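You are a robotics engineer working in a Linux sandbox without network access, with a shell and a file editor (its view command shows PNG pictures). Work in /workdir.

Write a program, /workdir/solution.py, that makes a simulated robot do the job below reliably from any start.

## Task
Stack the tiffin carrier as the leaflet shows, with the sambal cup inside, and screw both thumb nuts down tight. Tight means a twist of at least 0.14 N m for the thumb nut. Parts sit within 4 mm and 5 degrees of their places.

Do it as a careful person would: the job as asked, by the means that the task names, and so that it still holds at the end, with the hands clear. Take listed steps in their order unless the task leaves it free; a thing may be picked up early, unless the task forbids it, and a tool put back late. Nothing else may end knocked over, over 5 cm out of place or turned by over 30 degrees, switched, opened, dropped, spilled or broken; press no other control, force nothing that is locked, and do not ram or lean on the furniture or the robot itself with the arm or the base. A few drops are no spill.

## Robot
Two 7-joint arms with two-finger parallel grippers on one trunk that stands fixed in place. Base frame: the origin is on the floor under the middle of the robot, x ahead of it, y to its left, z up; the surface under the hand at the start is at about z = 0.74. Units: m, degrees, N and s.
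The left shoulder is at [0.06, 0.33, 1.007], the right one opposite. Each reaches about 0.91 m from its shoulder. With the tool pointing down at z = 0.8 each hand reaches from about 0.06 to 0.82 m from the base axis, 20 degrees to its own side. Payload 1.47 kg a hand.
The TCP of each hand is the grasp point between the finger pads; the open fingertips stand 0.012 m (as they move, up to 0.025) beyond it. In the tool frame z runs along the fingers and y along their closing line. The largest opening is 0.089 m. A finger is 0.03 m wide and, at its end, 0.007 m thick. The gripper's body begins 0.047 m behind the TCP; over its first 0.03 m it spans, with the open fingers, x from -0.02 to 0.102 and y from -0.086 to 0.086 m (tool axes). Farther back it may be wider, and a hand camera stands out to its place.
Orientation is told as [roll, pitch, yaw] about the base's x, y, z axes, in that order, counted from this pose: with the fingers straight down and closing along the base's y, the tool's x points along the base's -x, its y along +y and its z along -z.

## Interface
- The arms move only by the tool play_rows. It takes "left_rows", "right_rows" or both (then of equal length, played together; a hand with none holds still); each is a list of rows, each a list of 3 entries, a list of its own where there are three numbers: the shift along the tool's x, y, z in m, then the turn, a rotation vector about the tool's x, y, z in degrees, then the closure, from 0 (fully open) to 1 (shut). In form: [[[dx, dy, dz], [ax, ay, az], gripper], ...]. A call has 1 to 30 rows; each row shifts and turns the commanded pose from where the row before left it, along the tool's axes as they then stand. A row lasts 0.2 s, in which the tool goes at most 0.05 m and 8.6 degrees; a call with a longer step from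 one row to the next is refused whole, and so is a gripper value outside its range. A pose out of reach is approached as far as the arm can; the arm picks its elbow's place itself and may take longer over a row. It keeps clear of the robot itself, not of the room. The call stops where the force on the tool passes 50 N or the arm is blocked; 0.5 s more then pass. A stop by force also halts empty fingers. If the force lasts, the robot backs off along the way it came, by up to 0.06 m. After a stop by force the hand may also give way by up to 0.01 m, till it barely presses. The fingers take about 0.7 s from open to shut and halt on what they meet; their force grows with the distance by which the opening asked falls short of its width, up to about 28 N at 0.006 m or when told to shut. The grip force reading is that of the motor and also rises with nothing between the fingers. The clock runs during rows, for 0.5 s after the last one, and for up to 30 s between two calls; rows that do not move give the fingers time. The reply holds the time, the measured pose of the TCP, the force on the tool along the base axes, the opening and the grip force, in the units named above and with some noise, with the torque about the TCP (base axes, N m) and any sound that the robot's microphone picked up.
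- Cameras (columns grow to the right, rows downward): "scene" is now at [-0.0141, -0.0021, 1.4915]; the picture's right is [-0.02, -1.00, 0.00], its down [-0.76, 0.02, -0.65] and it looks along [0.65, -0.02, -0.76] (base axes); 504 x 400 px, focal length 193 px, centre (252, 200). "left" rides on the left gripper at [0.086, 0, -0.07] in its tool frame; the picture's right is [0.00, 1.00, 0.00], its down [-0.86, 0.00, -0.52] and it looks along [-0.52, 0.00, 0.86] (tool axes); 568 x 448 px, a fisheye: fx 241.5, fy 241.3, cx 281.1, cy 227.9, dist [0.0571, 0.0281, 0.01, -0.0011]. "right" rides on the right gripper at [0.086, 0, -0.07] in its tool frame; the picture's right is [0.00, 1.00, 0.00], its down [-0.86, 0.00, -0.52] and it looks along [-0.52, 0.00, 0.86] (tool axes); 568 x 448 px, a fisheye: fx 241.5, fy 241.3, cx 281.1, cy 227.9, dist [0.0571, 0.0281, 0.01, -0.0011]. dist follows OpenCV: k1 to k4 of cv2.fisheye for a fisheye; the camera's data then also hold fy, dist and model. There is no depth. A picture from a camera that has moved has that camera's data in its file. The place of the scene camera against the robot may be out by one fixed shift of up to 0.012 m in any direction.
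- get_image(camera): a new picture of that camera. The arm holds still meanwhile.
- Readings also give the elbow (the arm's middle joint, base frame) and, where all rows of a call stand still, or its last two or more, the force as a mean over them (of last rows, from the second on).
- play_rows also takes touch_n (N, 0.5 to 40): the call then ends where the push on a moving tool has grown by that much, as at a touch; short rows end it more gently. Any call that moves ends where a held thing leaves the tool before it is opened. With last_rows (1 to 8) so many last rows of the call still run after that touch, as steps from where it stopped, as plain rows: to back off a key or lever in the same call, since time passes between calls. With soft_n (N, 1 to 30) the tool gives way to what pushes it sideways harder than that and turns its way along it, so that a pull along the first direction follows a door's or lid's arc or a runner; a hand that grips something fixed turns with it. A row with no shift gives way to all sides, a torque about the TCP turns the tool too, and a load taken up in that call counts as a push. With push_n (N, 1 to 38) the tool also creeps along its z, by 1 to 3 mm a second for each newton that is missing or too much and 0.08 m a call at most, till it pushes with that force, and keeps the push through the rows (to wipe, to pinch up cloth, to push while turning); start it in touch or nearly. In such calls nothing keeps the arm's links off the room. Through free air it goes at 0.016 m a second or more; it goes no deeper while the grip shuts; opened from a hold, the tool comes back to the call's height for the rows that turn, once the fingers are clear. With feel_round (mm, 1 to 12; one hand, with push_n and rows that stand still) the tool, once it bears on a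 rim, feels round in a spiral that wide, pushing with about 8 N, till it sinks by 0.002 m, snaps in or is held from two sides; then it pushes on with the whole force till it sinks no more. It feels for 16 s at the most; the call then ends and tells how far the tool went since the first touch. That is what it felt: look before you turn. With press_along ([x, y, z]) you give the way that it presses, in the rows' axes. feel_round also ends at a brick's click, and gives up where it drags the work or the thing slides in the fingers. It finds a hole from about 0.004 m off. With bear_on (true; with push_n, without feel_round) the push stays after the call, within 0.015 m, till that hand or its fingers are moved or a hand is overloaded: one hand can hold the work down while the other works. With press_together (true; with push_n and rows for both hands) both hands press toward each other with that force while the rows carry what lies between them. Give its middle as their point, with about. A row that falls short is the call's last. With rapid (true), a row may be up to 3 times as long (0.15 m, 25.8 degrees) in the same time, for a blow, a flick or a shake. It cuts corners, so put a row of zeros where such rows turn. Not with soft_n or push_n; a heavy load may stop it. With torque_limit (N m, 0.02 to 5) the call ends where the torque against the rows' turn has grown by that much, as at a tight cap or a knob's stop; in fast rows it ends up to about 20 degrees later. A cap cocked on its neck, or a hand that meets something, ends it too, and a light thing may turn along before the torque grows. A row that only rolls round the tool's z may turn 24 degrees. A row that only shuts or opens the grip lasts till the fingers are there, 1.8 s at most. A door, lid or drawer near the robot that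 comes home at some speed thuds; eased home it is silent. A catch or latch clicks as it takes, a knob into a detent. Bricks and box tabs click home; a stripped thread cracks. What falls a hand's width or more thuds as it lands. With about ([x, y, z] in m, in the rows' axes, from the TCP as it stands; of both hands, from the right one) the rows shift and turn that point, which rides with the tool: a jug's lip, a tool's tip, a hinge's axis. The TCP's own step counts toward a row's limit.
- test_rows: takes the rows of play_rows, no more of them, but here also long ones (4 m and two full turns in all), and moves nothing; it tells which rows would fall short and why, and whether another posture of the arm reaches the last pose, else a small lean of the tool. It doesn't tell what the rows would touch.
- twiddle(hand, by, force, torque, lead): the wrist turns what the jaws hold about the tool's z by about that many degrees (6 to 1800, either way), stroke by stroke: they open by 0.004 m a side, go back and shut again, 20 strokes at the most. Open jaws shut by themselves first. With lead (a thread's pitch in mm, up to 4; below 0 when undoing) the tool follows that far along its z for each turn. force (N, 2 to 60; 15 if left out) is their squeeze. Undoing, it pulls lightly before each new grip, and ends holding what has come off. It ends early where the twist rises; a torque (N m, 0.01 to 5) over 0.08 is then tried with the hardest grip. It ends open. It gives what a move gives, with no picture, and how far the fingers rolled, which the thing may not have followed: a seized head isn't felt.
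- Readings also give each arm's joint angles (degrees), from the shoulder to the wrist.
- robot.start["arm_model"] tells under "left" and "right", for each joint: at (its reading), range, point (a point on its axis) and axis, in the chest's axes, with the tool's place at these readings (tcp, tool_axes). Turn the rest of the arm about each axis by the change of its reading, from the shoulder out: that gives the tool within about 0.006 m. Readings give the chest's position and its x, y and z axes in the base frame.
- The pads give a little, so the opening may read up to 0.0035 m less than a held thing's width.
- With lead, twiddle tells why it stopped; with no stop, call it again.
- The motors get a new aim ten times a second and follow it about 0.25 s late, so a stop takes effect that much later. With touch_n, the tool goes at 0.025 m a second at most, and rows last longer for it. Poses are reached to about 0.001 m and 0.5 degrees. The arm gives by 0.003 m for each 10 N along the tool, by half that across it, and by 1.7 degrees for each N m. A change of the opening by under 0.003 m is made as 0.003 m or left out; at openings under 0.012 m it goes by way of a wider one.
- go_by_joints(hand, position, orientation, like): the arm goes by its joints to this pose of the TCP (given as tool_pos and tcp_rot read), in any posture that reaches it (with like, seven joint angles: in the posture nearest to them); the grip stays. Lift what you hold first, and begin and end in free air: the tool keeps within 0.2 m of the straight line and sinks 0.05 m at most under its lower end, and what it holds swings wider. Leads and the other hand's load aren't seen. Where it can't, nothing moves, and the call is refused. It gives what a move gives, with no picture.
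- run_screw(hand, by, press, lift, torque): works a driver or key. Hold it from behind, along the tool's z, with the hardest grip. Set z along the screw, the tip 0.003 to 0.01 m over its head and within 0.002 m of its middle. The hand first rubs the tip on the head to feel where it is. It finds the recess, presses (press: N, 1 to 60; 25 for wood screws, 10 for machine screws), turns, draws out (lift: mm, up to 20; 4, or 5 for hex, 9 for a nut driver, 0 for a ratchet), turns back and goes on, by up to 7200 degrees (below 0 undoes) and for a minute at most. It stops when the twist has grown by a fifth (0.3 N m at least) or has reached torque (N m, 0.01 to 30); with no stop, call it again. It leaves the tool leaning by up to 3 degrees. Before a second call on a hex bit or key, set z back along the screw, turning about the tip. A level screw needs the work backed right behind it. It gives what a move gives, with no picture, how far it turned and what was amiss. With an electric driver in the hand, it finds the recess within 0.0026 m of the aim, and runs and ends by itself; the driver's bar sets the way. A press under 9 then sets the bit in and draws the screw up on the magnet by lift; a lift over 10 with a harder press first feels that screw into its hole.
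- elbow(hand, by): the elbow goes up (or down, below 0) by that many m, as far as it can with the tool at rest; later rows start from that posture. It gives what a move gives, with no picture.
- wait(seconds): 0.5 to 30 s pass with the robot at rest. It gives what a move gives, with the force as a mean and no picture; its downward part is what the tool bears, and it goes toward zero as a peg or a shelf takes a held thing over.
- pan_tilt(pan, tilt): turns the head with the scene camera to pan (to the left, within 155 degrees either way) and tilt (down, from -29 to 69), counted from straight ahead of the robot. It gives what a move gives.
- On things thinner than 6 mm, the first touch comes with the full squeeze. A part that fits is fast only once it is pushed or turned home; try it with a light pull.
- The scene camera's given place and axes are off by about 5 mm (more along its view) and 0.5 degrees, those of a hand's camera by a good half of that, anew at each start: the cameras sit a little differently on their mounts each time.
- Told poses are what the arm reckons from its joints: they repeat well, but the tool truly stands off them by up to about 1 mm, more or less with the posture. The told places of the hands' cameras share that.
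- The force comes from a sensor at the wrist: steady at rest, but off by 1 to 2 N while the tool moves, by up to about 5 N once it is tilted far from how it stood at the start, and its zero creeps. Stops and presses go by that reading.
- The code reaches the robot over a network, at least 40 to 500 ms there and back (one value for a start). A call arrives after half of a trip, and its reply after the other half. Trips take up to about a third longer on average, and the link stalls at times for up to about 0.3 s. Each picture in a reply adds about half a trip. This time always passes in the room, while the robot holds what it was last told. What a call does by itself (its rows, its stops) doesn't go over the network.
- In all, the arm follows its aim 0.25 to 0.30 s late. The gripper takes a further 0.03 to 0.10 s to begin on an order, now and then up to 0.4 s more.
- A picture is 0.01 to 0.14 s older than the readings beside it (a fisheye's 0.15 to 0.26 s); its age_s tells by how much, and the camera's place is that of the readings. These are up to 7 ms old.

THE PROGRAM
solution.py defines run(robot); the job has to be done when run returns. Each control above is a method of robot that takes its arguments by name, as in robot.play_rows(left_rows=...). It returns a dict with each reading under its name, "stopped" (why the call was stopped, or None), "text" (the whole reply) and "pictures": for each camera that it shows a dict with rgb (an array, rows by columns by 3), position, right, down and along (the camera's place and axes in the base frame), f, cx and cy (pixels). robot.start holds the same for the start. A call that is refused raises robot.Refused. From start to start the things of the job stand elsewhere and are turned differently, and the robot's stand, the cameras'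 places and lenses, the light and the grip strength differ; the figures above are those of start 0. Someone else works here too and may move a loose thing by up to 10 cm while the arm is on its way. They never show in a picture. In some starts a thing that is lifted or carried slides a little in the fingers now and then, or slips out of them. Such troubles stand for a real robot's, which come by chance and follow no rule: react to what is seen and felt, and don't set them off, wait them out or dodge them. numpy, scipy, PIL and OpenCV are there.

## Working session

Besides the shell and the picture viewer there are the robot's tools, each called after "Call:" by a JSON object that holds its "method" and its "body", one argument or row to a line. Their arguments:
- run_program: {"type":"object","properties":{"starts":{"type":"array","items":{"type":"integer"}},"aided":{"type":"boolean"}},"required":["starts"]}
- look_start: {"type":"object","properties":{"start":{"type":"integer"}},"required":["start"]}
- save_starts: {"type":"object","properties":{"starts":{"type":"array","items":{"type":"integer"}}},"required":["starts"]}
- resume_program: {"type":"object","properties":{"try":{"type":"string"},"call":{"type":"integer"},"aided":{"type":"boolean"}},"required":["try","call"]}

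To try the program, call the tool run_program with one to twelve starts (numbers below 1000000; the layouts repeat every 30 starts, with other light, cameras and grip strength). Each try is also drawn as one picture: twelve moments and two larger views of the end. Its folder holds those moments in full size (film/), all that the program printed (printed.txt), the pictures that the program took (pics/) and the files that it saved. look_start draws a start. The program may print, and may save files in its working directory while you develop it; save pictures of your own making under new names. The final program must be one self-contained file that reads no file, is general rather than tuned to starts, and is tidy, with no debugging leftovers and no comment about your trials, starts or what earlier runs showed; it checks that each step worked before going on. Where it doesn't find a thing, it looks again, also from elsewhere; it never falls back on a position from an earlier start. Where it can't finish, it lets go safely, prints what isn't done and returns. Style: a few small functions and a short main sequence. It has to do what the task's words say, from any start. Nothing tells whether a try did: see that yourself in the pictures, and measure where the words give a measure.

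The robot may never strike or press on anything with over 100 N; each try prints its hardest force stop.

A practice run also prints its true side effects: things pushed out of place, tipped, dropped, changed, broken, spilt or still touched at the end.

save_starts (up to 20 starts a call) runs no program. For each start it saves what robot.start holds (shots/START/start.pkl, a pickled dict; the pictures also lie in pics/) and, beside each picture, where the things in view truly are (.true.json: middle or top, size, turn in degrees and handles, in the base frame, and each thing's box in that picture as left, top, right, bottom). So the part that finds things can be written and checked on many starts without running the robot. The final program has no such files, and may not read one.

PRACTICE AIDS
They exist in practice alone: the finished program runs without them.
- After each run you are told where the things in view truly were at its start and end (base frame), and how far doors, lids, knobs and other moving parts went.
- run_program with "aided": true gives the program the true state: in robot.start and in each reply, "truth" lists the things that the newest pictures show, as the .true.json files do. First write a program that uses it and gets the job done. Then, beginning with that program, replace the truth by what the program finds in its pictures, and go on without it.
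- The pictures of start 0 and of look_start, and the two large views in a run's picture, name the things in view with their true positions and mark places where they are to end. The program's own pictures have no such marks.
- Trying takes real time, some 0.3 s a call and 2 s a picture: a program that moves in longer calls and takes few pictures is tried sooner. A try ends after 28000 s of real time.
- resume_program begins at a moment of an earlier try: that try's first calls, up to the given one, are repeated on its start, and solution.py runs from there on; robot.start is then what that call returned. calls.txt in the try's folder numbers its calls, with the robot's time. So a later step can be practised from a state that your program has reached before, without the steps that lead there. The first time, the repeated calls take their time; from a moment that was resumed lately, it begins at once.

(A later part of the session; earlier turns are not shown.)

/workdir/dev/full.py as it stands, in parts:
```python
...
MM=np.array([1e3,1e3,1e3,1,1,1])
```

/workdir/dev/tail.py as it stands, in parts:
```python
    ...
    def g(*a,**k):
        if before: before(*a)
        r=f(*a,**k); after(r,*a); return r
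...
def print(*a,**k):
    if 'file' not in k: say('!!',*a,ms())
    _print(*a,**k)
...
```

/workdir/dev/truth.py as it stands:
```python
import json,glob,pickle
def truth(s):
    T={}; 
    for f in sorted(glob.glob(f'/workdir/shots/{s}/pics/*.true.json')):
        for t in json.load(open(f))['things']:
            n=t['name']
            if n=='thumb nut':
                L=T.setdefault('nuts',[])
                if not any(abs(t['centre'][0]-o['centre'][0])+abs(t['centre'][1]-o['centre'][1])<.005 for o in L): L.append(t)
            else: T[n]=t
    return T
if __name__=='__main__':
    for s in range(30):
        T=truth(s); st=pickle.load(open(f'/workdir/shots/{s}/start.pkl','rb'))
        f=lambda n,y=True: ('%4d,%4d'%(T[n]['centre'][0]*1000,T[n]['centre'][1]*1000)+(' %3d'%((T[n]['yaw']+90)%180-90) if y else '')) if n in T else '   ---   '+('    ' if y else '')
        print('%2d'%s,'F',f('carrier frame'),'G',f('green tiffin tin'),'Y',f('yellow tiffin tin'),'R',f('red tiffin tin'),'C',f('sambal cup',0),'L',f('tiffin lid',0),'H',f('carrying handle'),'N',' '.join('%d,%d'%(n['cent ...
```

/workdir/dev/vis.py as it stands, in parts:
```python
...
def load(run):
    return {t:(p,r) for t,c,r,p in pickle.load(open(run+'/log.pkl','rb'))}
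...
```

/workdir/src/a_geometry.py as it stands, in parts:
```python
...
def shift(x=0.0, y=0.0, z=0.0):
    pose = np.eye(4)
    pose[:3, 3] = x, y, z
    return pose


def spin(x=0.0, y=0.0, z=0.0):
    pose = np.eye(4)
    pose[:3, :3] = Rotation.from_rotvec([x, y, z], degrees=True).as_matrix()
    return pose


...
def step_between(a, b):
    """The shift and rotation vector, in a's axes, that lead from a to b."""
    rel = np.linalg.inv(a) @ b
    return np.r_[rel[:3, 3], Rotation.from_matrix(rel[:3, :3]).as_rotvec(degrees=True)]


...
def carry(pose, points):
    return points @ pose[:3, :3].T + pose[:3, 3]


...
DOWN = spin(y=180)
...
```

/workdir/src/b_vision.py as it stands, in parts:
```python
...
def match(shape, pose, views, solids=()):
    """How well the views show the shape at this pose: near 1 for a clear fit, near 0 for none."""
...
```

```bash
cd /workdir/runs && for r in 014_start2 014_start17 014_start12; do echo == $r; grep -vE 'found|hue| see ' $r/dev.txt | cut -c1-160; done
```

```text
== 014_start2
#21  took frame left (78.0 0.0 179.8 y-90.0 t0.0) 0.008
#41 cal left [ 0.13  2.39  0.27 -0.4   0.19 -0.01] (588.3 35.6 740.0 y-134.1 t0.0) err(0.3 0.6 0.0 y-0.1) [0.56, 0.45, 0.73]
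#52 cal right [-2.4  -0.04  6.89 -0.29 -0.01  0.02] (588.7 34.3 740.0 y-134.6 t0.0) err(0.7 -0.7 0.0 y-0.6) [0.75, 0.76, 0.63]
#65  took green tin right (-0.0 -60.5 52.7 y180.0 t0.0) 0.0064
#68  inhand 12hand [-0.4 -0.7 -0.9 -0.4  0.2 -0.2] err(-1.0 -1.1 -0.8 y0.0) [0.75, 0.75]
#73  inhand 13hand [-0.3 -1.1 -5.9 -0.6  0.2  0.7] err(-0.2 -1.4 -0.3 y0.2) [0.66, 0.66]
#78  lower True [ 1.4  0.7 -0.6  0.   0.  -0.1] [-0.5 -0.4 -0.2]
#89  inspect 15insp right (588.4 34.3 740.0 y-134.8 t0.0) err(0.4 -0.7 0.0 y-0.8) [0.63, 0.5]
#89 seated green tin [-1.3 -1.2 -1.3 -0.8 -0.4  0.2] [0.62] t 144.7
#97  inspect 17insp left (588.0 35.2 740.0 y-134.4 t0.0) err(-0.0 0.2 0.0 y-0.4) [0.62, 0.5]
#110  took yellow tin left (0.0 60.5 52.7 y180.0 t0.0) 0.0064
#113  inhand 20hand [-0.1  2.  -0.8  0.3  0.1  0.4] err(-0.2 0.8 -0.7 y0.3) [0.72, 0.71]
#118  inhand 21hand [-0.7  2.2 -3.5  0.5  0.2  2.3] err(0.3 0.2 -0.2 y0.6) [0.87, 0.87]
#121  lower True [-0.4 -0.7 -0.5 -0.1  0.2 -0.2] [-0.5 -0.1  0. ]
#132  inspect 23insp left (588.3 35.5 740.0 y-134.2 t0.0) err(0.3 0.5 0.0 y-0.2) [0.62, 0.3]
#132 seated yellow tin [ 0.3  0.3 -1.1 -0.1 -0.1 -0.2] [0.64] t 210.5
#145  took red tin left (0.0 60.5 52.7 y180.0 t0.0) 0.0064
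#148  inhand 26hand [ 0.2  1.1 -0.9  0.6  0.2  0.4] err(-1.0 0.3 0.6 y0.3) [0.72, 0.72]
#153  inhand 27hand [-0.6  1.2 -6.3  0.6 -0.   3.7] err(0.0 -0.4 -0.0 y-0.1) [0.55, 0.8]
#157  lower True [-0.1 -0.9 -0.4 -0.2  0.1 -0.2] [-0.3 -0.4 -0.2]
#168  inspect 29insp left (588.4 35.2 740.0 y-134.4 t0.0) err(0.4 0.2 0.0 y-0.4) [0.62, 0.3]
#168 seated red tin [-0.4  0.3 -1.3 -0.1 -0.1  0.1] [0.67] t 259.4
#181  took sambal cup left (0.0 -0.0 42.2 y180.0 t0.0) 0.0515
#184  inhand 32hand [-1.   0.3 -0.6  0.2  0.1  0. ] err(-0.8 -0.1 -0.6 y0.0) [0.78]
#189  inhand 33hand [-0.7  0.4 -0.5  0.2 -0.1  0. ] err(-0.1 0.1 -0.7 y0.0) [0.69]
#193  lower True [ 0.7 -0.3 -0.6 -0.1 -0.1 -0.1] [-0.8  0.1  0.8]
#204  inspect 35insp left (588.4 35.4 740.0 y-134.5 t0.0) err(0.4 0.4 0.0 y-0.5) [0.6, 0.6]
#204 seated sambal cup [-0.3 -0.2 -0.6 -0.2 -0.3  0. ] [0.77] t 307.7
#212  inspect 37insp right (588.7 34.6 740.0 y-134.6 t0.0) err(0.7 -0.4 0.0 y-0.6) [0.61, 0.61]
#225  took lid right (0.0 -0.0 43.5 y180.0 t0.0) 0.0499
#228  inhand 40hand [-0.6  0.5 -1.1 -0.1  0.   0. ] err(-0.9 -0.8 -1.3 y0.0) [0.57]
#233  inhand 41hand [-0.6  0.5 -1.1 -0.   0.1 -0. ] err(0.1 -0.7 -0.8 y0.0) [0.54]
#236  lower True [ 1.   0.2 -1.2 -0.1  0.  -0.2] [0.2 0.3 0.4]
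#247  inspect 43insp right (588.5 34.7 740.0 y-134.5 t0.0) err(0.5 -0.3 0.0 y-0.5) [0.49, 0.42]
#247 seated lid [-1.1  0.6 -1.1 -0.1 -0.   0. ] [0.67] t 373.0
#260  took handle right (0.0 -0.0 51.0 y180.0 t0.0) 0.0168
#263  inhand 46hand [-0.4  0.2 -0.3 -0.9  0.9 -0. ] err(-0.2 -1.2 -0.0 y0.4) [0.63]
#268  inhand 47hand [-0.2 -0.1 -2.7  0.3 -0.9  0.4] err(-0.5 -1.1 -1.8 y0.6) [0.65]
#272  lower True [ 0.7  0.3 -2.4  0.2 -0.1 -0. ] [-0.2  0.2  0.7]
#282  inspect 49insp right (588.6 34.6 740.0 y-134.7 t0.0) err(0.6 -0.4 0.0 y-0.7) [0.46, 0.29]
#282 seated handle [-1.1 -0.8 -0.1  0.1  0.  -0.2] [0.66] t 418.5
#290  inspect 51insp left (589.2 35.9 740.0 y-134.4 t0.0) err(1.2 0.9 0.0 y-0.4) [0.51, 0.31]
#303  took first thumb nut left (0.0 -0.0 29.7 y180.0 t0.0) 0.028
#306  inhand 54hand [-1.   1.  -1.  -0.  -0.4 -0. ] err(-0.2 0.2 -0.9 y0.0) [0.82]
#311  inhand 55hand [-1.3  0.9 -1.2  0.  -0.5 -0. ] err(-1.0 -0.3 -1.5 y0.0) [0.72]
#316  lower True [-1.9  0.2 -1.7  0.   0.1  0.3] [-0.9 -1.3  0.7]
#326  inspect 57insp left (588.8 36.1 740.0 y-134.5 t0.0) err(0.8 0.1 0.0 y0.5) [0.49, 0.41]
#326 seated first thumb nut [-0.3  0.5 -0.7  1.   1.1 -0. ] [0.69] t 486.3
#352  inspect 59insp left (587.7 35.4 740.0 y-134.8 t0.0) err(0.7 0.4 0.0 y0.2) [0.53, 0.46]
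#352 seated first thumb nut [ 0.2 -0.1 -1.3  0.  -0.2  0. ] [0.57] t 656.3
#365  took second thumb nut left (0.0 0.0 36.2 y-90.0 t0.0) 0.028
#368  inhand 62hand [ 0.2 -1.5 -1.5  0.2 -0.   0. ] err(0.2 -0.7 -1.6 y0.0) [0.78]
#373  inhand 63hand [ 0.2 -0.9 -0.6  0.5  0.  -0. ] err(-0.2 0.2 -0.8 y0.0) [0.53]
#376  lower True [ 0.4 -0.6 -1.3  0.3  0.1  0.2] [-1.  -0.9  0.9]
#386  inspect 65insp left (587.6 35.2 740.0 y-134.7 t0.0) err(0.6 0.2 0.0 y0.3) [0.53, 0.48]
#386 seated second thumb nut [ 0.8 -0.2 -0.8  0.6 -0.5 -0. ] [0.74] t 704.6
#412  inspect 67insp left (588.1 35.7 740.0 y-134.4 t0.0) err(0.1 0.7 0.0 y0.6) [0.5, 0.48]
#412 seated second thumb nut [ 0.8 -0.3 -1.   0.2 -0.2 -0. ] [0.75] t 876.3
#412 !! The carrier is stacked and both thumb nuts are tight. []
== 014_start17
#12 !! Trouble: the frame is not where it was seen [0.39]
#40  took frame left (78.0 0.0 179.8 y-90.0 t0.0) 0.008
#60 cal left [ 2.86 -3.27  3.75 -0.2  -0.07  0.02] (599.6 7.1 740.0 y-118.8 t0.0) err(-0.4 1.1 0.0 y0.2) [0.41, 0.68, 0.65]
#71 cal right [-0.81 -1.21 -3.26 -0.26  0.02 -0.03] (599.4 6.9 740.0 y-119.1 t0.0) err(-0.6 0.9 -0.0 y-0.1) [0.73, 0.67, 0.4]
#83  took green tin right (-0.0 -60.5 52.7 y-0.0 t0.0) 0.0064
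#86  inhand 17hand [ 0.3 -1.9  0.1 -0.2 -0.2 -0.1] err(-0.8 1.2 0.4 y0.4) [0.77, 0.76]
#91  inhand 18hand [ 0.4 -1.8 -0.1 -0.2 -0.1 -0.1] err(-1.6 0.3 0.4 y0.1) [0.81, 0.81]
#96  lower False [ -1.   -1.1 180.8   0.1  -0.    0.7] [ 0.   0.1 -2. ]
#98  inhand 19hand [ 0.4 -1.8 -0.  -0.2 -0.1 -0.1] err(-0.8 0.2 0.6 y-0.4) [0.8, 0.79]
#102  lower True [-0.5  0.1  0.2 -0.   0.1 -0. ] [-0.3 -0.3  0.4]
#113  inspect 21insp right (599.7 6.8 740.0 y-119.3 t0.0) err(-0.3 -0.2 0.0 y-0.3) [0.65, 0.49]
#113 seated green tin [-0.9 -0.1 -1.  -0.6 -0.2  0.1] [0.65] t 259.0
#121  inspect 23insp left (600.1 6.9 740.0 y-119.2 t0.0) err(0.1 -0.1 0.0 y-0.2) [0.59, 0.41]
#134  took yellow tin left (-0.0 -60.5 52.7 y-0.0 t0.0) 0.0064
#137  inhand 26hand [ 0.4 -1.7 -1.1 -0.5 -0.1 -0. ] err(-0.2 0.3 0.0 y0.3) [0.63, 0.63]
#142  inhand 27hand [ 0.5 -1.7 -1.2 -0.6 -0.2 -0.1] err(-0.1 -0.2 -0.2 y-0.3) [0.83, 0.82]
#145  lower True [-0.7  0.9 -0.6  0.1  0.1 -0. ] [-0.6 -0.2 -0.2]
#156  inspect 29insp left (600.3 7.1 740.0 y-119.6 t0.0) err(0.3 0.1 0.0 y-0.6) [0.59, 0.25]
#156 seated yellow tin [-1.2  0.6 -1.5 -0.2  0.4  0.4] [0.68] t 329.7
#169  took red tin left (-0.0 -60.5 52.7 y-0.0 t0.0) 0.0064
#172  inhand 32hand [ 0.5 -2.  -0.6 -0.8 -0.2 -0.2] err(-0.2 1.5 0.3 y0.2) [0.65, 0.66]
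#177  inhand 33hand [ 0.5 -1.6 -1.2 -0.5 -0.2 -0.3] err(-0.2 -0.2 -0.3 y-0.0) [0.77, 0.76]
#181  lower True [ 0.1  0.2 -0.6 -0.1 -0.1  0.1] [ 0.4 -0.2 -0.3]
#192  inspect 35insp left (600.5 7.1 740.0 y-119.4 t0.0) err(0.5 0.1 0.0 y-0.4) [0.68, 0.36]
#192 seated red tin [-0.2  0.2 -1.2  0.1 -0.1 -0.2] [0.71] t 386.1
#205  took sambal cup left (0.0 -0.0 42.2 y180.0 t0.0) 0.0516
#208  inhand 38hand [-0.7 -0.4 -1.1 -0.2  0.2  0. ] err(-1.2 0.0 -0.7 y0.0) [0.79]
#213  inhand 39hand [-1.  -1.9 -0.2 -2.7 -0.1 -0. ] err(-0.5 0.7 0.4 y0.0) [0.8]
#217  lower True [-0.1  0.4 -1.3 -0.1  0.1  0.1] [0.4 0.1 0.6]
#228  inspect 41insp left (600.5 7.0 740.0 y-119.6 t0.0) err(0.5 0.0 0.0 y-0.6) [0.67, 0.67]
#228 seated sambal cup [ 0.7  0.6 -0.3  0.2 -0.3  0. ] [0.79] t 439.4
#236  inspect 43insp right (599.8 7.2 740.0 y-119.6 t0.0) err(-0.2 0.2 0.0 y-0.6) [0.63, 0.63]
#248  took lid right (0.0 -0.0 43.5 y180.0 t0.0) 0.05
#251  inhand 46hand [-0.3  0.4 -0.6 -0.1 -0.   0. ] err(-0.1 1.2 -0.3 y0.0) [0.57]
#256  inhand 47hand [-0.1  0.4 -2.3 -0.  -0.1  0. ] err(-1.1 1.1 0.1 y0.0) [0.56]
#260  lower True [ 0.4 -0.4 -0.7 -0.2 -0.2 -0.2] [-0.3  0.1  0.4]
#271  inspect 49insp right (599.7 7.3 740.0 y-119.6 t0.0) err(-0.3 0.3 0.0 y-0.6) [0.53, 0.41]
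#271 seated lid [-0.5  0.9 -0.5  0.1 -0.1 -0. ] [0.68] t 505.3
#284  took handle right (0.0 -0.0 51.0 y180.0 t0.0) 0.0168
#287  inhand 52hand [-0.4  0.3  1.1  1.   2.5 -0.4] err(-1.3 -0.8 1.4 y-0.1) [0.59]
#292  inhand 53hand [-0.2 -0.  -1.2 -0.5  0.2 -0.2] err(-0.0 1.0 3.0 y-0.3) [0.66]
#296  lower True [ 0.3 -0.5 -0.6  0.1 -0.2  0.2] [-0.3  0.2  0.2]
#306  inspect 55insp right (599.6 7.0 740.0 y-119.7 t0.0) err(-0.4 0.0 0.0 y-0.7) [0.55, 0.31]
#306 seated handle [-0.8  0.6 -0.  -0.2  0.1  0.2] [0.59] t 554.6
#314  inspect 57insp left (600.9 7.4 740.0 y-119.4 t0.0) err(0.9 0.4 0.0 y-0.4) [0.56, 0.32]
#326  took first thumb nut left (0.0 -0.0 29.7 y180.0 t0.0) 0.028
#329  inhand 60hand [-0.6 -0.7 -0.7 -0.1 -0.6  0. ] err(0.1 0.6 -1.2 y0.0) [0.81]
#334  inhand 61hand [-0.8 -0.7 -0.8 -0.1 -0.5  0. ] err(0.1 0.8 -1.3 y0.0) [0.76]
#338  lower True [ 0.3 -0.6 -1.5 -0.3 -0.1  0.2] [-0.4  0.4  0.2]
#348  inspect 63insp left (600.6 7.0 740.0 y-119.4 t0.0) err(0.6 -0.0 0.0 y-0.4) [0.54, 0.51]
#348 seated first thumb nut [-0.5  0.3 -1.   1.   1.1  0. ] [0.54] t 620.2
#356  inspect 65insp right (599.7 7.0 740.0 y-119.2 t0.0) err(-0.3 0.0 0.0 y-0.2) [0.56, 0.5]
#356 seated first thumb nut [-1.  -0.3 -0.3  0.1  1.1  0. ] [0.8] t 638.2
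#382  inspect 67insp right (599.5 6.5 740.0 y-118.7 t0.0) err(-0.5 0.5 0.0 y0.3) [0.56, 0.51]
#382 seated first thumb nut [-0.  -0.8 -0.8 -0.1 -0.2 -0. ] [0.61] t 832.6
#390  inspect 69insp left (600.2 6.6 740.0 y-119.0 t0.0) err(0.2 0.6 0.0 y-0.0) [0.56, 0.52]
#403  took second thumb nut left (0.0 -0.0 36.2 y150.0 t0.0) 0.028
#406  inhand 72hand [-1.   0.5 -2.  -0.1 -0.3 -0. ] err(-0.9 0.4 -1.8 y0.0) [0.68]
#411  inhand 73hand [-0.6  0.3 -1.5 -0.1 -0.2 -0. ] err(-0.6 0.6 -1.8 y0.0) [0.64]
#415  lower True [-0.7  0.8 -1.9 -0.2  0.1 -0.1] [-0.2 -0.1 -0.4]
#425  inspect 75insp left (599.9 6.1 740.0 y-119.2 t0.0) err(-0.1 0.1 0.0 y-0.2) [0.51, 0.46]
#425 seated second thumb nut [ 0.6 -0.1 -1.1  1.2 -1.8  0. ] [0.78] t 908.8
#455  inspect 77insp left (600.5 7.0 740.0 y-119.0 t0.0) err(0.5 -0.0 0.0 y-0.0) [0.52, 0.48]
#455 seated second thumb nut [ 0.3 -0.3 -1.6 -0.1 -0.8  0. ] [0.75] t 1096.2
#455 !! The carrier is stacked and both thumb nuts are tight. []
== 014_start12
#19  took frame right (-78.0 0.0 179.8 y90.0 t0.0) 0.008
#40 cal left [-0.34 -1.75  1.43 -0.15  0.18  0.18] (581.6 -32.9 740.0 y55.1 t0.0) err(-0.4 1.1 0.0 y0.1) [0.65, 0.66, 0.75]
#51 cal right [ 3.19  1.15 -0.1  -0.02  0.03  0.02] (581.9 -33.5 740.0 y55.5 t0.0) err(-0.1 0.5 0.0 y0.5) [0.62, 0.69, 0.73]
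#64  took green tin right (0.0 60.5 52.7 y180.0 t0.0) 0.0063
#67  inhand 12hand [-0.2  1.6 -0.2  0.5  0.1  0.2] err(-0.2 -0.3 0.9 y0.6) [0.8, 0.8]
#72  inhand 13hand [-0.3  1.8 -0.2  0.6  0.1  0.1] err(-0.9 -1.0 0.9 y0.5) [0.8, 0.8]
#76  lower True [ 0.7 -1.2  0.3  0.1  0.1 -0.1] [-0.3  0.4  0.4]
#87  inspect 15insp right (581.7 -33.1 740.0 y55.5 t0.0) err(-0.3 0.9 0.0 y0.5) [0.64, 0.49]
#87 seated green tin [ 1.3 -1.  -0.4  0.1 -0.3 -0.2] [0.68] t 146.2
#95  inspect 17insp left (581.8 -32.9 740.0 y54.8 t0.0) err(-0.2 1.1 0.0 y-0.2) [0.59, 0.46]
#108  took yellow tin left (0.0 60.5 52.7 y180.0 t0.0) 0.0063
#111  inhand 20hand [-1.1  2.  -0.5  0.2  0.2 -0.9] err(-1.8 1.0 0.3 y0.0) [0.71, 0.71]
#116  inhand 21hand [-1.1  1.9 -0.8  0.3  0.3 -0.9] err(-1.7 0.1 -0.4 y-0.2) [0.85, 0.84]
#119  lower True [ 0.1 -0.1 -0.1 -0.1 -0.1 -0.1] [ 0.3  0.4 -2. ]
#130  inspect 23insp left (582.0 -32.8 740.0 y54.4 t0.0) err(0.0 0.2 0.0 y-0.6) [0.62, 0.27]
#130 seated yellow tin [ 1.5 -0.4 -0.9 -0.1 -0.3  0.3] [0.7] t 211.8
#143  took red tin left (0.0 60.5 52.7 y180.0 t0.0) 0.0063
#146  inhand 26hand [-1.   1.6 -0.5  0.2  0.3 -0.2] err(-2.0 0.2 0.0 y-0.4) [0.62, 0.61]
#151  inhand 27hand [-1.   1.8 -0.5  0.1  0.3 -0.4] err(-0.9 -0.7 0.5 y-0.3) [0.78, 0.77]
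#154  lower True [-0.3 -0.2 -0.3 -0.1  0.2 -0.1] [-0.2  0.5 -0.4]
#165  inspect 29insp left (582.1 -32.1 740.0 y54.6 t0.0) err(0.1 0.9 0.0 y-0.4) [0.66, 0.28]
#165 seated red tin [ 1.  -0.7 -1.  -0.  -0.2 -0.3] [0.69] t 263.2
#178  took sambal cup left (0.0 -0.0 42.2 y180.0 t0.0) 0.0517
#181  inhand 32hand [-0.9  0.2 -1.   0.   0.4 -0. ] err(-1.8 0.6 -0.6 y0.0) [0.74]
#186  inhand 33hand [-0.6  0.2 -0.8 -0.   0.2 -0. ] err(-1.0 0.7 0.0 y0.0) [0.8]
#190  lower True [-0.6 -0.1 -0.8  0.1  0.1 -0.2] [0.9 0.3 0.4]
#201  inspect 35insp left (581.9 -33.0 740.0 y54.1 t0.0) err(-0.1 0.0 0.0 y-0.9) [0.63, 0.63]
#201 seated sambal cup [ 0.8 -0.3  0.2 -0.4  0.2  0. ] [0.86] t 315.4
#209  inspect 37insp right (582.1 -32.9 740.0 y54.9 t0.0) err(0.1 0.1 0.0 y-0.1) [0.62, 0.62]
#221  took lid right (0.0 -0.0 43.5 y180.0 t0.0) 0.05
#224  inhand 40hand [-0.6 -0.8 -0.2 -0.  -0.2 -0. ] err(-0.5 0.3 0.2 y0.0) [0.62]
#229  inhand 41hand [-0.6 -0.8 -0.3  0.1 -0.  -0. ] err(-0.6 -0.0 -0.2 y0.0) [0.55]
#233  lower True [-0.3  0.1 -0.4 -0.  -0.  -0.2] [0.  0.6 0.8]
#244  inspect 43insp right (582.1 -32.8 740.0 y55.1 t0.0) err(0.1 0.2 0.0 y0.1) [0.51, 0.41]
#244 seated lid [ 0.3 -0.  -0.1 -0.2 -0.1 -0. ] [0.59] t 382.7
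#256  took handle right (-0.0 0.0 51.0 y-0.0 t0.0) 0.0164
#259  inhand 46hand [ 0.4  0.7  0.1 -0.7 -0.8  0.1] err(0.2 0.9 -0.3 y-0.3) [0.7]
#264  inhand 47hand [-0.   0.6 -0.8 -0.9 -0.3  0.1] err(0.1 -0.4 0.4 y0.3) [0.64]
#267  lower True [-0.5 -0.  -0.6  0.1 -0.2  0.2] [0.1 0.5 1.2]
#277  inspect 49insp right (582.1 -32.9 740.0 y55.0 t0.0) err(0.1 0.1 0.0 y-0.0) [0.53, 0.32]
#277 seated handle [ 0.7  0.1  1.   0.  -0.2 -0. ] [0.64] t 432.8
#285  inspect 51insp left (582.7 -32.2 740.0 y54.1 t0.0) err(0.7 0.8 0.0 y-0.9) [0.53, 0.29]
#298  took first thumb nut left (-2.5 4.3 29.7 y120.0 t0.0) 0.0275
#301  inhand 54hand [ 0.7  0.9 -0.8 -0.4 -0.3  0. ] err(-0.4 0.5 -1.1 y0.0) [0.68]
#306  inhand 55hand [ 0.3  1.4 -1.1 -0.2 -0.1  0. ] err(-1.2 -0.2 -0.9 y0.0) [0.6]
#311  lower True [-0.6  2.3 -1.7  0.1  0.2 -0.2] [ 0.6 -1.1  0.1]
#321  inspect 57insp left (582.4 -31.9 740.0 y54.3 t0.0) err(0.4 1.1 0.0 y-0.7) [0.48, 0.45]
#321 seated first thumb nut [-1.2 -0.2 -0.2 -0.4  0.2  0. ] [0.69] t 501.2
#345  inspect 59insp left (583.8 -30.3 740.0 y54.2 t0.0) err(-0.2 0.7 0.0 y-0.8) [0.51, 0.48]
#345 seated first thumb nut [-1.2  0.2 -1.3 -0.2  0.2 -0. ] [0.67] t 670.8
#358  took second thumb nut left (0.0 0.0 36.2 y-90.0 t0.0) 0.0273
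#361  inhand 62hand [-0.3 -1.3 -1.2  0.1 -0.  -0. ] err(-0.9 -0.6 -1.3 y0.0) [0.68]
#366  inhand 63hand [-0.3 -1.3 -1.3  0.2 -0.1 -0. ] err(0.4 0.5 -1.3 y0.0) [0.62]
#370  lower True [-0.9  0.7 -2.   0.2  0.1  0.1] [ 1.7 -0.8 -0.6]
#380  inspect 65insp left (583.3 -30.8 740.0 y54.1 t0.0) err(-0.7 1.2 0.0 y0.1) [0.49, 0.45]
#380 seated second thumb nut [ 0.7 -0.6 -0.5 -0.5 -1.1 -0. ] [0.53] t 721.5
#388  inspect 67insp right (583.6 -31.4 740.0 y54.5 t0.0) err(-0.4 0.6 0.0 y0.5) [0.57, 0.52]
#388 seated second thumb nut [ 0.4 -0.2 -0.1  0.  -1.2  0. ] [0.82] t 738.4
#412  inspect 69insp right (582.1 -33.6 740.0 y54.8 t0.0) err(0.1 0.4 0.0 y-0.2) [0.56, 0.51]
#412 seated second thumb nut [ 0.3  0.1 -0.4 -0.4 -0.5 -0. ] [0.6] t 925.6
#412 !! The carrier is stacked and both thumb nuts are tight. []
```

```bash
cd /workdir/runs && grep -B1 -h "leant on" 01[0-3]*/trace.txt | grep -oE "^[0-9]+ [a-z_]+ [lr]|p=\[[^]]*\]|J=\[[^]]*\]|e=\[[^]]*\]|the [a-z]* [a-z ]* leant on something, up to [0-9]* N" | paste -s -d' ' | sed 's/ N /N\n/g' | head -20; grep -l "leant on" */trace.txt; grep -E '^9[3-6] ' 014_start17/trace.txt | cut -c1-420; python3 - <<'E'
import pickle,numpy as np
st=pickle.load(open('../shots/28/start.pkl','rb'))
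print(st['arm_model']['left']); print(st['left_joint angles'],st['left_elbow'])
E
```

```text
22 play_rows l p=[0.6537, 0.3324, 1.0279] J=[-5.9, 18.9, -5.8, 87.3, 31.9, 73.2, -92.6] e=[0.203, 0.3501, 1.2672] the left forearm leant on something, up to 79N
76 play_rows l p=[0.3594, 0.3597, 1.0509] J=[46.5, -46.6, -35.3, 133.0, -24.8, 87.9, -32.8] e=[-0.044, 0.484, 1.2391] the left forearm leant on something, up to 7N
247 play_rows l p=[0.4103, 0.2942, 1.0466] J=[66.3, -39.0, -44.4, 126.4, -26.8, 84.3, -10.4] e=[0.0311, 0.4868, 1.258] the left forearm leant on something, up to 143N
248 play_rows l p=[0.4028, 0.3029, 1.0472] J=[61.6, -39.0, -41.6, 127.7, -25.5, 84.2, -14.6] e=[0.0169, 0.4821, 1.2591] the left forearm leant on something, up to 32N
249 play_rows l p=[0.3918, 0.3185, 1.0484] J=[56.7, -40.5, -39.0, 129.3, -25.2, 85.0, -19.6] e=[-0.0003, 0.4809, 1.2561] the left forearm leant on something, up to 51N
250 play_rows l p=[0.382, 0.3321, 1.0486] J=[51.6, -41.8, -36.6, 131.0, -24.3, 85.0, -24.8] e=[-0.0168, 0.478, 1.2529] the left forearm leant on something, up to 32N
251 play_rows l p=[0.3686, 0.3485, 1.0493] J=[47.3, -44.0, -35.0, 132.5, -24.1, 86.2, -30.4] e=[-0.035, 0.4771, 1.2479] the left forearm leant on something, up to 35N
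45 play_rows l p=[0.4053, 0.2716, 1.0417] J=[19.3, -25.3, -8.0, 128.7, -3.3, 76.5, -19.8] e=[-0.0122, 0.3629, 1.2939] the left forearm leant on something, up to 25N
46 play_rows l p=[0.3841, 0.311, 1.0452] J=[19.0, -31.0, -12.3, 131.9, -6.3, 78.7, -33.2] e=[-0.0379, 0.3752, 1.2851] the left forearm leant on something, up to 27N
47 play_rows l p=[0.3797, 0.3161, 1.0432] J=[15.1, -31.1, -9.5, 132.5, -5.5, 79.1, -37.2] e=[-0.0409, 0.3658, 1.2851] the left forearm leant on something, up to 55N
48 play_rows l p=[0.3695, 0.3394, 1.0468] J=[14.8, -34.0, -12.4, 133.6, -7.2, 80.2, -44.2] e=[-0.054, 0.372, 1.279] the left forearm leant on something, up to 24N
49 play_rows l p=[0.3654, 0.3466, 1.0451] J=[10.7, -34.2, -10.0, 134.1, -6.3, 80.4, -49.0] e=[-0.058, 0.362, 1.2779] the left forearm leant on something, up to 56 N
011_start6/trace.txt
012_start21/trace.txt
012_start6/trace.txt
014_start28/trace.txt
93 wait r n=0 {'seconds': 0.5} t=223.7 p=[0.5483, 0.0364, 0.9694] r=[0.4, 0.2, -119.4] F=[0.0, 0.2, -1.6] T=[0.02, 0.09, 0.01] o=0.0064 g=27.5 J=[25.4, 28.5, 15.7, 79.2, -8.1, 73.0, -19.0] e=[0.22, -0.238, 1.2399] 
94 play_rows r n=1 {} t=224.6 p=[0.5482, 0.0365, 0.9702] r=[0.2, 0.2, -118.9] F=[-0.3, 0.2, -1.8] T=[0.02, 0.04, 0.0] o=0.0064 g=27.8 J=[25.3, 28.6, 15.8, 79.0, -8.0, 73.3, -19.6] e=[0.221, -0.2379, 1.2401] 
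95 play_rows r n=30 {'touch_n': 4} t=229.6 p=[0.5484, 0.0363, 0.8743] r=[0.2, 0.2, -119.0] F=[-1.2, 0.0, -1.2] T=[0.01, 0.03, -0.08] o=0.0064 g=27.7 J=[25.1, 32.7, 15.0, 88.6, -9.5, 59.7, -18.4] e=[0.236, -0.232, 1.2261] stopped in row 21 (right hand): the force on the tool changed by as much as was asked; the commanded pose now lies on the row's line, as far along as the tool got
96 play_rows r n=3 {} t=230.9 p=[0.5473, 0.0368, 0.9781] r=[0.4, 0.1, -118.4] F=[0.0, 0.1, -2.0] T=[0.04, 0.1, -0.01] o=0.0064 g=27.8 J=[25.3, 28.4, 16.0, 78.0, -8.1, 74.5, -20.0] e=[0.22, -0.238, 1.241] 
{'at': [51.13, -7.48, -21.64, 119.37, -2.99, 67.63, -149.14], 'range': [[-175.0, 175.0], [-116.0, 118.0], [-175.0, 175.0], [-3.0, 181.0], [-175.0, 175.0], [-95.0, 178.0], [-175.0, 175.0]], 'point': [[0.06, 0.33, 0.0], [0.06, 0.33, 0.0], [0.0361, 0.3597, 0.2905], [0.0815, 0.3342, 0.2969], [0.381, 0.1604, 0.238], [0.381, 0.1604, 0.238], [0.4462, 0.1216, 0.141]], 'axis': [[0.0, 0.0, -1.0], [0.7785, 0.6276, 0.0], [0.0817, -0.1013, -0.9915], [0.4942, 0.868, -0.048], [-0.7943, 0.4733, 0.3808], [0.5119, 0.859, 0.0002], [0.0001, -0.0003, 1.0]], 'slides': [False, False, False, False, False, False, False], 'tcp': [0.4462, 0.1216, -0.0088], 'tool_axes': [[-1.0, -0.0012, 0.0001], [-0.0012, 1.0, 0.0003], [-0.0001, 0.0003, -1.0]]}
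[51.1, -7.5, -21.6, 119.4, -3.0, 67.6, -149.1] [0.0819, 0.3339, 1.304]
```

```bash
cd /workdir/dev && cat lib.py full.py sl.py; ls
```

```text
import glob,pickle,json,time,sys
exec(open('/workdir/src/a_geometry.py').read()); exec(open('/workdir/src/b_vision.py').read())
np.set_printoptions(precision=4,suppress=True,linewidth=200)
def toolpose(r,h):
    T=shift(*r[h+'_tool_pos']); T[:3,:3]=Rotation.from_euler('xyz',r[h+'_tcp_rot'],degrees=True).as_matrix(); return T@DOWN
def mkview(p,r,h,mount=None):
    T=toolpose(r,h); return View(p,T,r[h+'_opening'],np.zeros(6) if mount is None else mount)
def loadlog(run,mounts=None):
    mounts=mounts or {'left':np.zeros(6),'right':np.zeros(6)}
    return {t:mkview(p,r,c,mounts[c]) for t,c,r,p in pickle.load(open(run+'/log.pkl','rb')) if c!='scene'}
def draw(v,items,size=500,crop=True,solids=(),text=''):
    S=[v.edges_of(s,T,solids) for s,T in items]; uv=np.concatenate([s[2] for s in S]+[np.zeros((0,2))]); dk=np.concatenate([s[1] for s in S]+[np.zeros(0,bool)])
    lo,hi=(np.maximum(uv.min(0)-14,0),np.minimum(uv.max(0)+14,[567,447])) if crop and len(uv) else (np.zeros(2),np.array([567,447.]))
    sc=size/max(hi-lo); A=np.array([[-sc,0,sc*hi[0]],[0,-sc,sc*hi[1]]])
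    im=cv2.warpAffine(np.ascontiguousarray(v.picture['rgb'][:,:,::-1]),A,(size,size if crop else int(size*448/568)),flags=cv2.INTER_CUBIC)
    for q,d in zip((hi-uv)*sc,dk): cv2.circle(im,(int(q[0]*16),int(q[1]*16)),13,(0,0,255) if d else (255,0,255),-1,cv2.LINE_AA,4)
    cv2.putText(im,text,(3,14),0,.45,(0,255,255),1,cv2.LINE_AA); return im
def grid(ims,n):
    H=max(i.shape[0] for i in ims); W=max(i.shape[1] for i in ims)
    ims=[cv2.copyMakeBorder(i,0,H-i.shape[0],0,W-i.shape[1],0) for i in ims]
    while len(ims)%n: ims.append(ims[0]*0)
    return np.vstack([np.hstack(ims[i:i+n]) for i in range(0,len(ims),n)])
def load2(run,same_mount=False):
    D={}; run=sorted(glob.glob(f'/workdir/runs/{run}*'),key=len)[0] if '/' not in str(run) else run
    with open(run+'/log.pkl','rb') as f:
        while True:
            try: t,c,r,p,m,tr,n=pickle.load(f)
            except EOFError: break
            v=mkview(p,r,c,m); v.tool=toolpose(r,c); v.truth=tr; v.call=n; v.side=c; v.r=r; v.tag=t; D[t]=v
    return D
def raw(v,sc=1,text=None):
    im=cv2.resize(np.ascontiguousarray(v.picture['rgb'][::-1,::-1,::-1]),None,fx=sc,fy=sc,interpolation=cv2.INTER_AREA if sc<1 else cv2.INTER_CUBIC)
    cv2.putText(im,text or v.tag,(3,14),0,.45,(0,255,255),1,cv2.LINE_AA); return im
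def P(T): return '(%.1f %.1f %.1f y%.1f t%.1f)'%(*(T[:3,3]*1000),heading(T),tilt(T))
from lib import *
for f in ('c_arm','d_find','e_task'): exec(open(f'/workdir/src/{f}.py').read())
from truth import truth
def tp(t): return shift(*t['centre'][:2],t['foot_top_z'][0])@spin(z=t['yaw'])
MM=np.array([1e3,1e3,1e3,1,1,1])
from lib import *
D=load2(sys.argv[1])
if len(sys.argv)<3: print([(k,v.call) for k,v in D.items()]); sys.exit()
cv2.imwrite('/workdir/view/a.png',grid([raw(D[k],float(sys.argv[3])) for k in sys.argv[2].split(',')],int(sys.argv[4])))
base.py
det.pkl
det2.pkl
e1.py
e2.py
e3.py
e4.py
e5.py
e6.py
e7.py
e8.py
e_common.py
full.py
harness.py
kin.py
lib.py
m1.py
m2.py
m3.py
m4.py
mk.sh
montage.py
par1.pkl
par2.pkl
showlog.py
sl.py
t1.py
t10.py
t11.py
t12.py
t13.py
t14.py
t15.py
t16.py
t17.py
t2.py
t3.py
t4.py
t5.py
t6.py
t6b.py
t7.py
t8.py
t9.py
tail.py
truth.py
vis.py
```

```bash
cd /workdir/dev && cat > t18.py <<'E'
from full import *
import re,ast
from scipy.optimize import least_squares
st=pickle.load(open('../shots/28/start.pkl','rb'))
def fk(side,q):
    m=st['arm_model'][side]; T=np.eye(4); pts=[];ax=[]
    for p,a,q0,qi in zip(m['point'],m['axis'],m['at'],q):
        pts.append(carry(T,np.array(p))); ax.append(T[:3,:3]@a)
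        T=T@shift(*p)@spin(*(np.array(a)*(qi-q0)))@shift(*-np.array(p))
    E=np.eye(4); E[:3,:3]=np.array(m['tool_axes']).T; E[:3,3]=m['tcp']
    B=shift(0,0,1.007)
    return B@T@E,carry(B,np.array(pts)),np.array(ax)
def nearest(side,goal,like):
    f=lambda q: np.r_[step_between(goal,fk(side,q)[0])*MM*20,(q-like)*.1]
    q=least_squares(f,np.array(like,float)).x
    return q
if __name__=='__main__':
  for r in ('014_start28','014_start12'):
    for l in open(f'../runs/{r}/trace.txt'):
        m=re.match(r"(\d+) go_by_joints \w n=0 (\{.*?\}) .*J=(\[.*?\]) e=(\[.*?\])",l)
        if m:
            k=ast.literal_eval(m[2]); g=shift(*k['position']); g[:3,:3]=Rotation.from_euler('xyz',k['orientation'],degrees=True).as_matrix(); g=g@DOWN
            q=nearest(k['hand'],g,k['like']); _,pts,ax=fk(k['hand'],ast.literal_eval(m[3]))
            print(m[1],k['hand'][0],np.round(k['position'],2),np.round(k['like']).astype(int),'real',np.round(ast.literal_eval(m[3])).astype(int),'model',q.round().astype(int),m[4],(pts[3]+.15*ax[3]).round(2))
E
python3 t18.py | head -60
```

```text
1 r [ 0.48 -0.3   1.05] [ 4 20 40 80  0 80  0] real [ -1 -11   5 115   1  76  -1] model [-14 -12  16 115   3  76  -3] [0.054, -0.3252, 1.305] [ 0.05 -0.18  1.3 ]
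3 l [0.49 0.21 1.05] [15 20 40 80  0 80  0] real [-24 -28  33 132  22  52 -17] model [  0 -24  13 133   8  49  -6] [-0.0199, 0.2632, 1.286] [-0.    0.41  1.32]
6 l [0.48 0.3  1.05] [ 4 20 40 80  0 80  0] real [ -2 -11   5 115   1  76  -1] model [-14 -12  16 115   3  76  -3] [0.0529, 0.3251, 1.305] [0.06 0.47 1.31]
7 r [ 0.49 -0.21  1.05] [15 20 40 80  0 80  0] real [-25 -28  34 132  23  52 -17] model [  0 -24  13 133   8  49  -6] [-0.0201, -0.2611, 1.2851] [-0.03 -0.12  1.25]
10 r [ 0.48 -0.42  1.05] [-12  20  40  80   0  80   0] real [-19 -10   7 114   1  76  -1] model [-30 -10  17 114   3  76  -3] [0.063, -0.3239, 1.3049] [ 0.1  -0.18  1.3 ]
11 l [ 0.55 -0.04  1.02] [37 20 40 80  0 80 48] real [ 21  31  24  68 -12  84  54] model [ 23  30  22  68 -11  84  53] [0.2298, 0.241, 1.235] [0.33 0.35 1.2 ]
14 l [ 0.55 -0.04  1.02] [37 20 40 80  0 80 50] real [ 22  30  23  69 -11  83  56] model [ 23  30  22  69 -11  83  56] [0.2258, 0.2419, 1.2381] [0.32 0.35 1.21]
34 l [ 0.55 -0.08  1.02] [ 40  20  40  80   0  80 -90] real [ 31  38  17  55 -10  88 -86] model [ 28  38  21  55 -13  88 -84] [0.2418, 0.2041, 1.206] [0.34 0.31 1.18]
44 l [0.48 0.22 1.05] [14 20 40 80  0 80  0] real [  6  -9   7 113   1  76  -1] model [ -5  -9  17 113   3  76  -2] [0.0639, 0.3229, 1.3049] [0.1  0.47 1.31]
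45 r [ 0.55 -0.08  1.02] [ 27  20  40  80   0  80 -90] real [  8  16  23  89  -6  76 -86] model [  9  16  22  89  -6  77 -86] [0.1819, -0.2921, 1.276] [ 0.11 -0.16  1.29]
55 r [ 0.63 -0.41  1.02] [ -8  20  40  80   0  80 -10] real [-26  20  22  83  -7  78  -6] model [-26  20  22  83  -8  78  -6] [0.201, -0.3759, 1.2649] [ 0.21 -0.23  1.28]
58 r [ 0.62 -0.41  1.02] [ -8  20  40  80   0  80 -11] real [-26  20  22  83  -7  78  -6] model [-26  20  22  83  -8  78  -6] [0.2001, -0.3751, 1.266] [ 0.21 -0.23  1.28]
70 r [ 0.55 -0.08  1.02] [ 27  20  40  80   0  80 -45] real [ 10  16  20  88  -6  77 -41] model [  9  16  22  89  -6  77 -41] [0.1828, -0.289, 1.2749] [ 0.11 -0.16  1.29]
77 r [ 0.48 -0.38  1.05] [-6 20 40 80  0 80  0] real [-15 -11   8 115   2  76  -1] model [-24 -12  16 115   3  76  -3] [0.0559, -0.3219, 1.3051] [ 0.07 -0.17  1.3 ]
78 l [0.57 0.12 1.05] [22 20 40 80  0 80  0] real [ 10  -2  12 113   1  47   0] model [  3  -2  19 113   1  47  -1] [0.0971, 0.312, 1.302] [0.15 0.45 1.3 ]
81 l [0.48 0.22 1.05] [14 20 40 80  0 80  0] real [  6  -9   7 114   1  76  -1] model [ -5  -9  17 113   3  76  -2] [0.063, 0.323, 1.305] [0.1  0.47 1.31]
82 r [ 0.57 -0.12  1.05] [22 20 40 80  0 80  0] real [ 12  -2  10 113   0  48   0] model [  3  -2  19 113   1  47  -1] [0.097, -0.313, 1.302] [ 0.04 -0.17  1.3 ]
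85 r [ 0.48 -0.38  1.05] [-6 20 40 80  0 80  0] real [-15 -12   8 115   2  76  -2] model [-24 -12  16 115   3  76  -3] [0.0551, -0.3218, 1.305] [ 0.07 -0.17  1.3 ]
86 l [0.43 0.27 1.05] [ 9 20 40 80  0 80  0] real [-22 -43  24 143  24  57 -19] model [ -2 -39   9 144   9  53  -7] [-0.0839, 0.2499, 1.255] [-0.09  0.39  1.3 ]
89 r [ 0.43 -0.27  1.05] [ 9 20 40 80  0 80  0] real [-22 -43  24 143  24  57 -19] model [ -2 -39   9 144   9  53  -7] [-0.084, -0.251, 1.2549] [-0.08 -0.11  1.21]
92 r [ 0.6  -0.41  1.02] [ -8  20  40  80   0  80 -10] real [-26  13  20  92  -5  76  -6] model [-28  13  22  92  -5  76  -6] [0.1711, -0.3639, 1.2808] [ 0.19 -0.22  1.29]
95 r [ 0.6  -0.41  1.02] [-8 20 40 80  0 80 -9] real [-26  13  20  92  -5  76  -6] model [-28  13  22  92  -5  76  -6] [0.1722, -0.3639, 1.2809] [ 0.19 -0.22  1.29]
128 r [ 0.55 -0.08  1.02] [ 27  20  40  80   0  80 -45] real [ 10  16  21  89  -6  76 -41] model [  9  16  22  89  -6  77 -41] [0.1819, -0.29, 1.2759] [ 0.11 -0.16  1.29]
135 r [ 0.48 -0.38  1.05] [-6 20 40 80  0 80  0] real [-14 -11   8 115   1  76  -1] model [-24 -12  16 115   3  76  -3] [0.0561, -0.3219, 1.3051] [ 0.07 -0.17  1.3 ]
136 l [ 0.55 -0.08  1.02] [ 39  20  40  80   0  80 -45] real [ 27  38  22  56 -14  88 -39] model [ 28  38  21  56 -13  88 -39] [0.2449, 0.2119, 1.2081] [0.35 0.32 1.17]
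143 l [0.61 0.3  1.02] [ 3 20 40 80  0 80  3] real [-16  16  22  88  -6  77   7] model [-16  16  22  88  -6  77   7] [0.189, 0.3461, 1.2749] [0.2  0.5  1.26]
146 l [0.62 0.31 1.02] [ 3 20 40 80  0 80  2] real [-16  16  22  88  -6  77   7] model [-16  17  22  88  -6  77   7] [0.19, 0.3471, 1.2739] [0.2  0.5  1.26]
172 l [ 0.55 -0.08  1.02] [40 20 40 80  0 80 45] real [ 28  38  20  56 -12  88  50] model [ 28  38  21  56 -13  88  51] [0.2431, 0.21, 1.2089] [0.35 0.31 1.18]
179 l [0.61 0.16 1.02] [17 20 40 80  0 80 17] real [ 1 22 22 80 -8 80 22] model [ 0 22 22 80 -8 79 23] [0.2159, 0.3081, 1.2592] [0.27 0.45 1.24]
182 l [0.62 0.16 1.02] [17 20 40 80  0 80 17] real [ 1 23 22 80 -8 80 22] model [ 0 23 22 80 -8 79 22] [0.2169, 0.3079, 1.259] [0.27 0.45 1.24]
208 l [ 0.55 -0.08  1.02] [39 20 40 80  0 80 45] real [ 29  38  19  56 -12  88  50] model [ 28  38  21  56 -13  88  51] [0.243, 0.2101, 1.2078] [0.35 0.31 1.18]
215 l [0.49 0.17 1.02] [20 20 40 80  0 80 20] real [  5  -3  15 111   1  72  19] model [  0  -3  19 111   1  72  19] [0.0921, 0.3139, 1.3022] [0.14 0.46 1.3 ]
218 l [0.49 0.17 1.02] [20 20 40 80  0 80 20] real [  5  -3  15 111   1  72  19] model [  1  -3  19 111   1  72  19] [0.0941, 0.314, 1.302] [0.14 0.45 1.3 ]
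242 l [ 0.55 -0.08  1.02] [ 40  20  40  80   0  80 -45] real [ 28  38  22  55 -13  88 -39] model [ 28  38  21  56 -13  88 -39] [0.2449, 0.2101, 1.2069] [0.35 0.31 1.17]
249 l [0.48 0.22 1.05] [14 20 40 80  0 80  0] real [  6  -9   7 113   1  76  -1] model [ -5  -9  17 113   3  76  -2] [0.0641, 0.3232, 1.305] [0.1  0.47 1.31]
250 r [ 0.55 -0.08  1.02] [27 20 40 80  0 80 45] real [ 7 16 24 89 -7 77 50] model [ 9 16 22 89 -6 77 49] [0.1839, -0.294, 1.2751] [ 0.11 -0.17  1.29]
257 r [ 0.65 -0.33  1.02] [ 0 20 40 80  0 80  0] real [-15  23  20  79  -8  80   5] model [-17  23  22  79  -9  80   5] [0.2193, -0.354, 1.2572] [ 0.21 -0.21  1.28]
260 r [ 0.65 -0.33  1.02] [ 0 20 40 80  0 80 -2] real [-15  23  21  78  -8  80   3] model [-17  23  22  78  -9  80   3] [0.22, -0.3551, 1.2569] [ 0.21 -0.21  1.28]
286 r [ 0.55 -0.08  1.02] [27 20 40 80  0 80 45] real [ 8 16 22 88 -6 77 49] model [ 9 16 22 88 -6 77 49] [0.184, -0.291, 1.275] [ 0.11 -0.16  1.29]
293 r [ 0.5  -0.39  1.02] [-8 20 40 80  0 80 80] real [-15  -7   7 115   1  72  79] model [-27  -7  18 115   2  72  78] [0.0779, -0.328, 1.3039] [ 0.1  -0.18  1.3 ]
296 r [ 0.5  -0.39  1.02] [-8 20 40 80  0 80 80] real [-15  -7   7 115   1  72  79] model [-27  -7  18 115   2  72  78] [0.0779, -0.328, 1.3039] [ 0.1  -0.18  1.3 ]
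320 r [ 0.55 -0.08  1.02] [ 27  20  40  80   0  80 -45] real [ 10  16  21  88  -6  77 -41] model [  9  16  22  88  -6  77 -41] [0.183, -0.29, 1.2748] [ 0.11 -0.16  1.29]
327 r [ 0.48 -0.38  1.05] [-6 20 40 80  0 80  0] real [-16 -11   9 115   2  76  -1] model [-24 -12  16 115   3  76  -3] [0.0581, -0.3211, 1.3051] [ 0.08 -0.17  1.3 ]
328 l [ 0.55 -0.08  1.02] [39 20 40 80  0 80 45] real [ 30  38  16  56 -10  88  49] model [ 28  38  21  56 -13  88  51] [0.2409, 0.207, 1.2091] [0.34 0.31 1.18]
335 l [0.5  0.04 1.02] [ 33  20  40  80   0  80 123] real [ 18   9  16  97  -2  74 125] model [ 13   9  22  97  -4  75 126] [0.1459, 0.2858, 1.2883] [0.23 0.41 1.28]
338 l [0.5  0.04 1.02] [ 33  20  40  80   0  80 123] real [ 18   9  16  97  -2  74 125] model [ 13   9  22  97  -4  75 126] [0.146, 0.2859, 1.2891] [0.23 0.41 1.28]
362 l [ 0.55 -0.08  1.02] [39 20 40 80  0 80 45] real [ 28  38  21  56 -13  88  51] model [ 28  38  21  56 -13  88  51] [0.244, 0.2111, 1.2091] [0.35 0.32 1.18]
369 l [ 0.6  -0.02  1.02] [33 20 40 80  0 80 24] real [ 24  38  16  54 -10  88  28] model [ 22  39  21  54 -13  89  30] [0.257, 0.2269, 1.2052] [0.35 0.34 1.18]
388 l [ 0.55 -0.08  1.02] [ 39  20  40  80   0  80 -45] real [ 30  38  18  56 -11  88 -40] model [ 28  38  21  56 -13  88 -39] [0.2419, 0.2071, 1.208] [0.34 0.31 1.18]
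395 l [0.64 0.34 1.02] [-1 20 40 80  0 80 89] real [-15  23  22  80  -8  79  95] model [-18  23  22  80  -8  79  94] [0.2179, 0.353, 1.2582] [0.23 0.5  1.24]
396 l [ 0.55 -0.07  1.02] [39 20 40 80  0 80 45] real [ 30  38  18  56 -11  88  50] model [ 28  38  21  56 -13  88  51] [0.2419, 0.207, 1.2079] [0.34 0.31 1.18]
403 l [0.57 0.26 1.05] [ 8 20 40 80  0 80  0] real [  4 -10   3 121   1  46   0] model [-10 -10  17 121   5  47  -3] [0.0599, 0.327, 1.305] [0.08 0.48 1.31]
406 r [ 0.57 -0.26  1.05] [ 8 20 40 80  0 80  0] real [  7 -10   1 121   0  47   0] model [-10 -10  17 121   5  47  -3] [0.062, -0.3289, 1.305] [ 0.04 -0.18  1.3 ]
409 r [ 0.48 -0.38  1.05] [-6 20 40 80  0 80  0] real [-15 -11   8 115   2  76  -1] model [-24 -12  16 115   3  76  -3] [0.0561, -0.322, 1.3051] [ 0.07 -0.17  1.3 ]
410 l [0.64 0.34 1.02] [-1 20 40 80  0 80 89] real [-15  22  21  79  -8  80  95] model [-18  23  22  79  -9  80  94] [0.2148, 0.3529, 1.2599] [0.23 0.5  1.24]
411 l [ 0.55 -0.08  1.02] [39 20 40 80  0 80 45] real [ 29  38  19  56 -12  88  50] model [ 28  38  21  56 -13  88  51] [0.2429, 0.2081, 1.208] [0.35 0.31 1.18]
418 l [0.49 0.21 1.05] [15 20 40 80  0 80  0] real [-24 -29  33 132  23  51 -17] model [  0 -24  13 133   8  49  -6] [-0.0211, 0.2619, 1.2849] [-0.01  0.41  1.32]
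421 r [ 0.49 -0.21  1.05] [15 20 40 80  0 80  0] real [-24 -28  33 132  23  52 -17] model [  0 -24  13 133   8  49  -6] [-0.02, -0.2619, 1.285] [-0.04 -0.12  1.25]
424 r [ 0.48 -0.37  1.05] [-6 20 40 80  0 80  0] real [-15 -11   8 115   2  76  -2] model [-24 -12  16 115   3  76  -3] [0.0551, -0.321, 1.304] [ 0.07 -0.17  1.3 ]
425 l [0.64 0.34 1.02] [-1 20 40 80  0 80 89] real [-19  19  24  83  -6  78  86] model [-18  23  22  79  -9  80  94] [0.2, 0.3559, 1.2689] [0.21 0.5  1.25]Exception ignored on flushing sys.stdout:
BrokenPipeError: [Errno 32] Broken pipe
```

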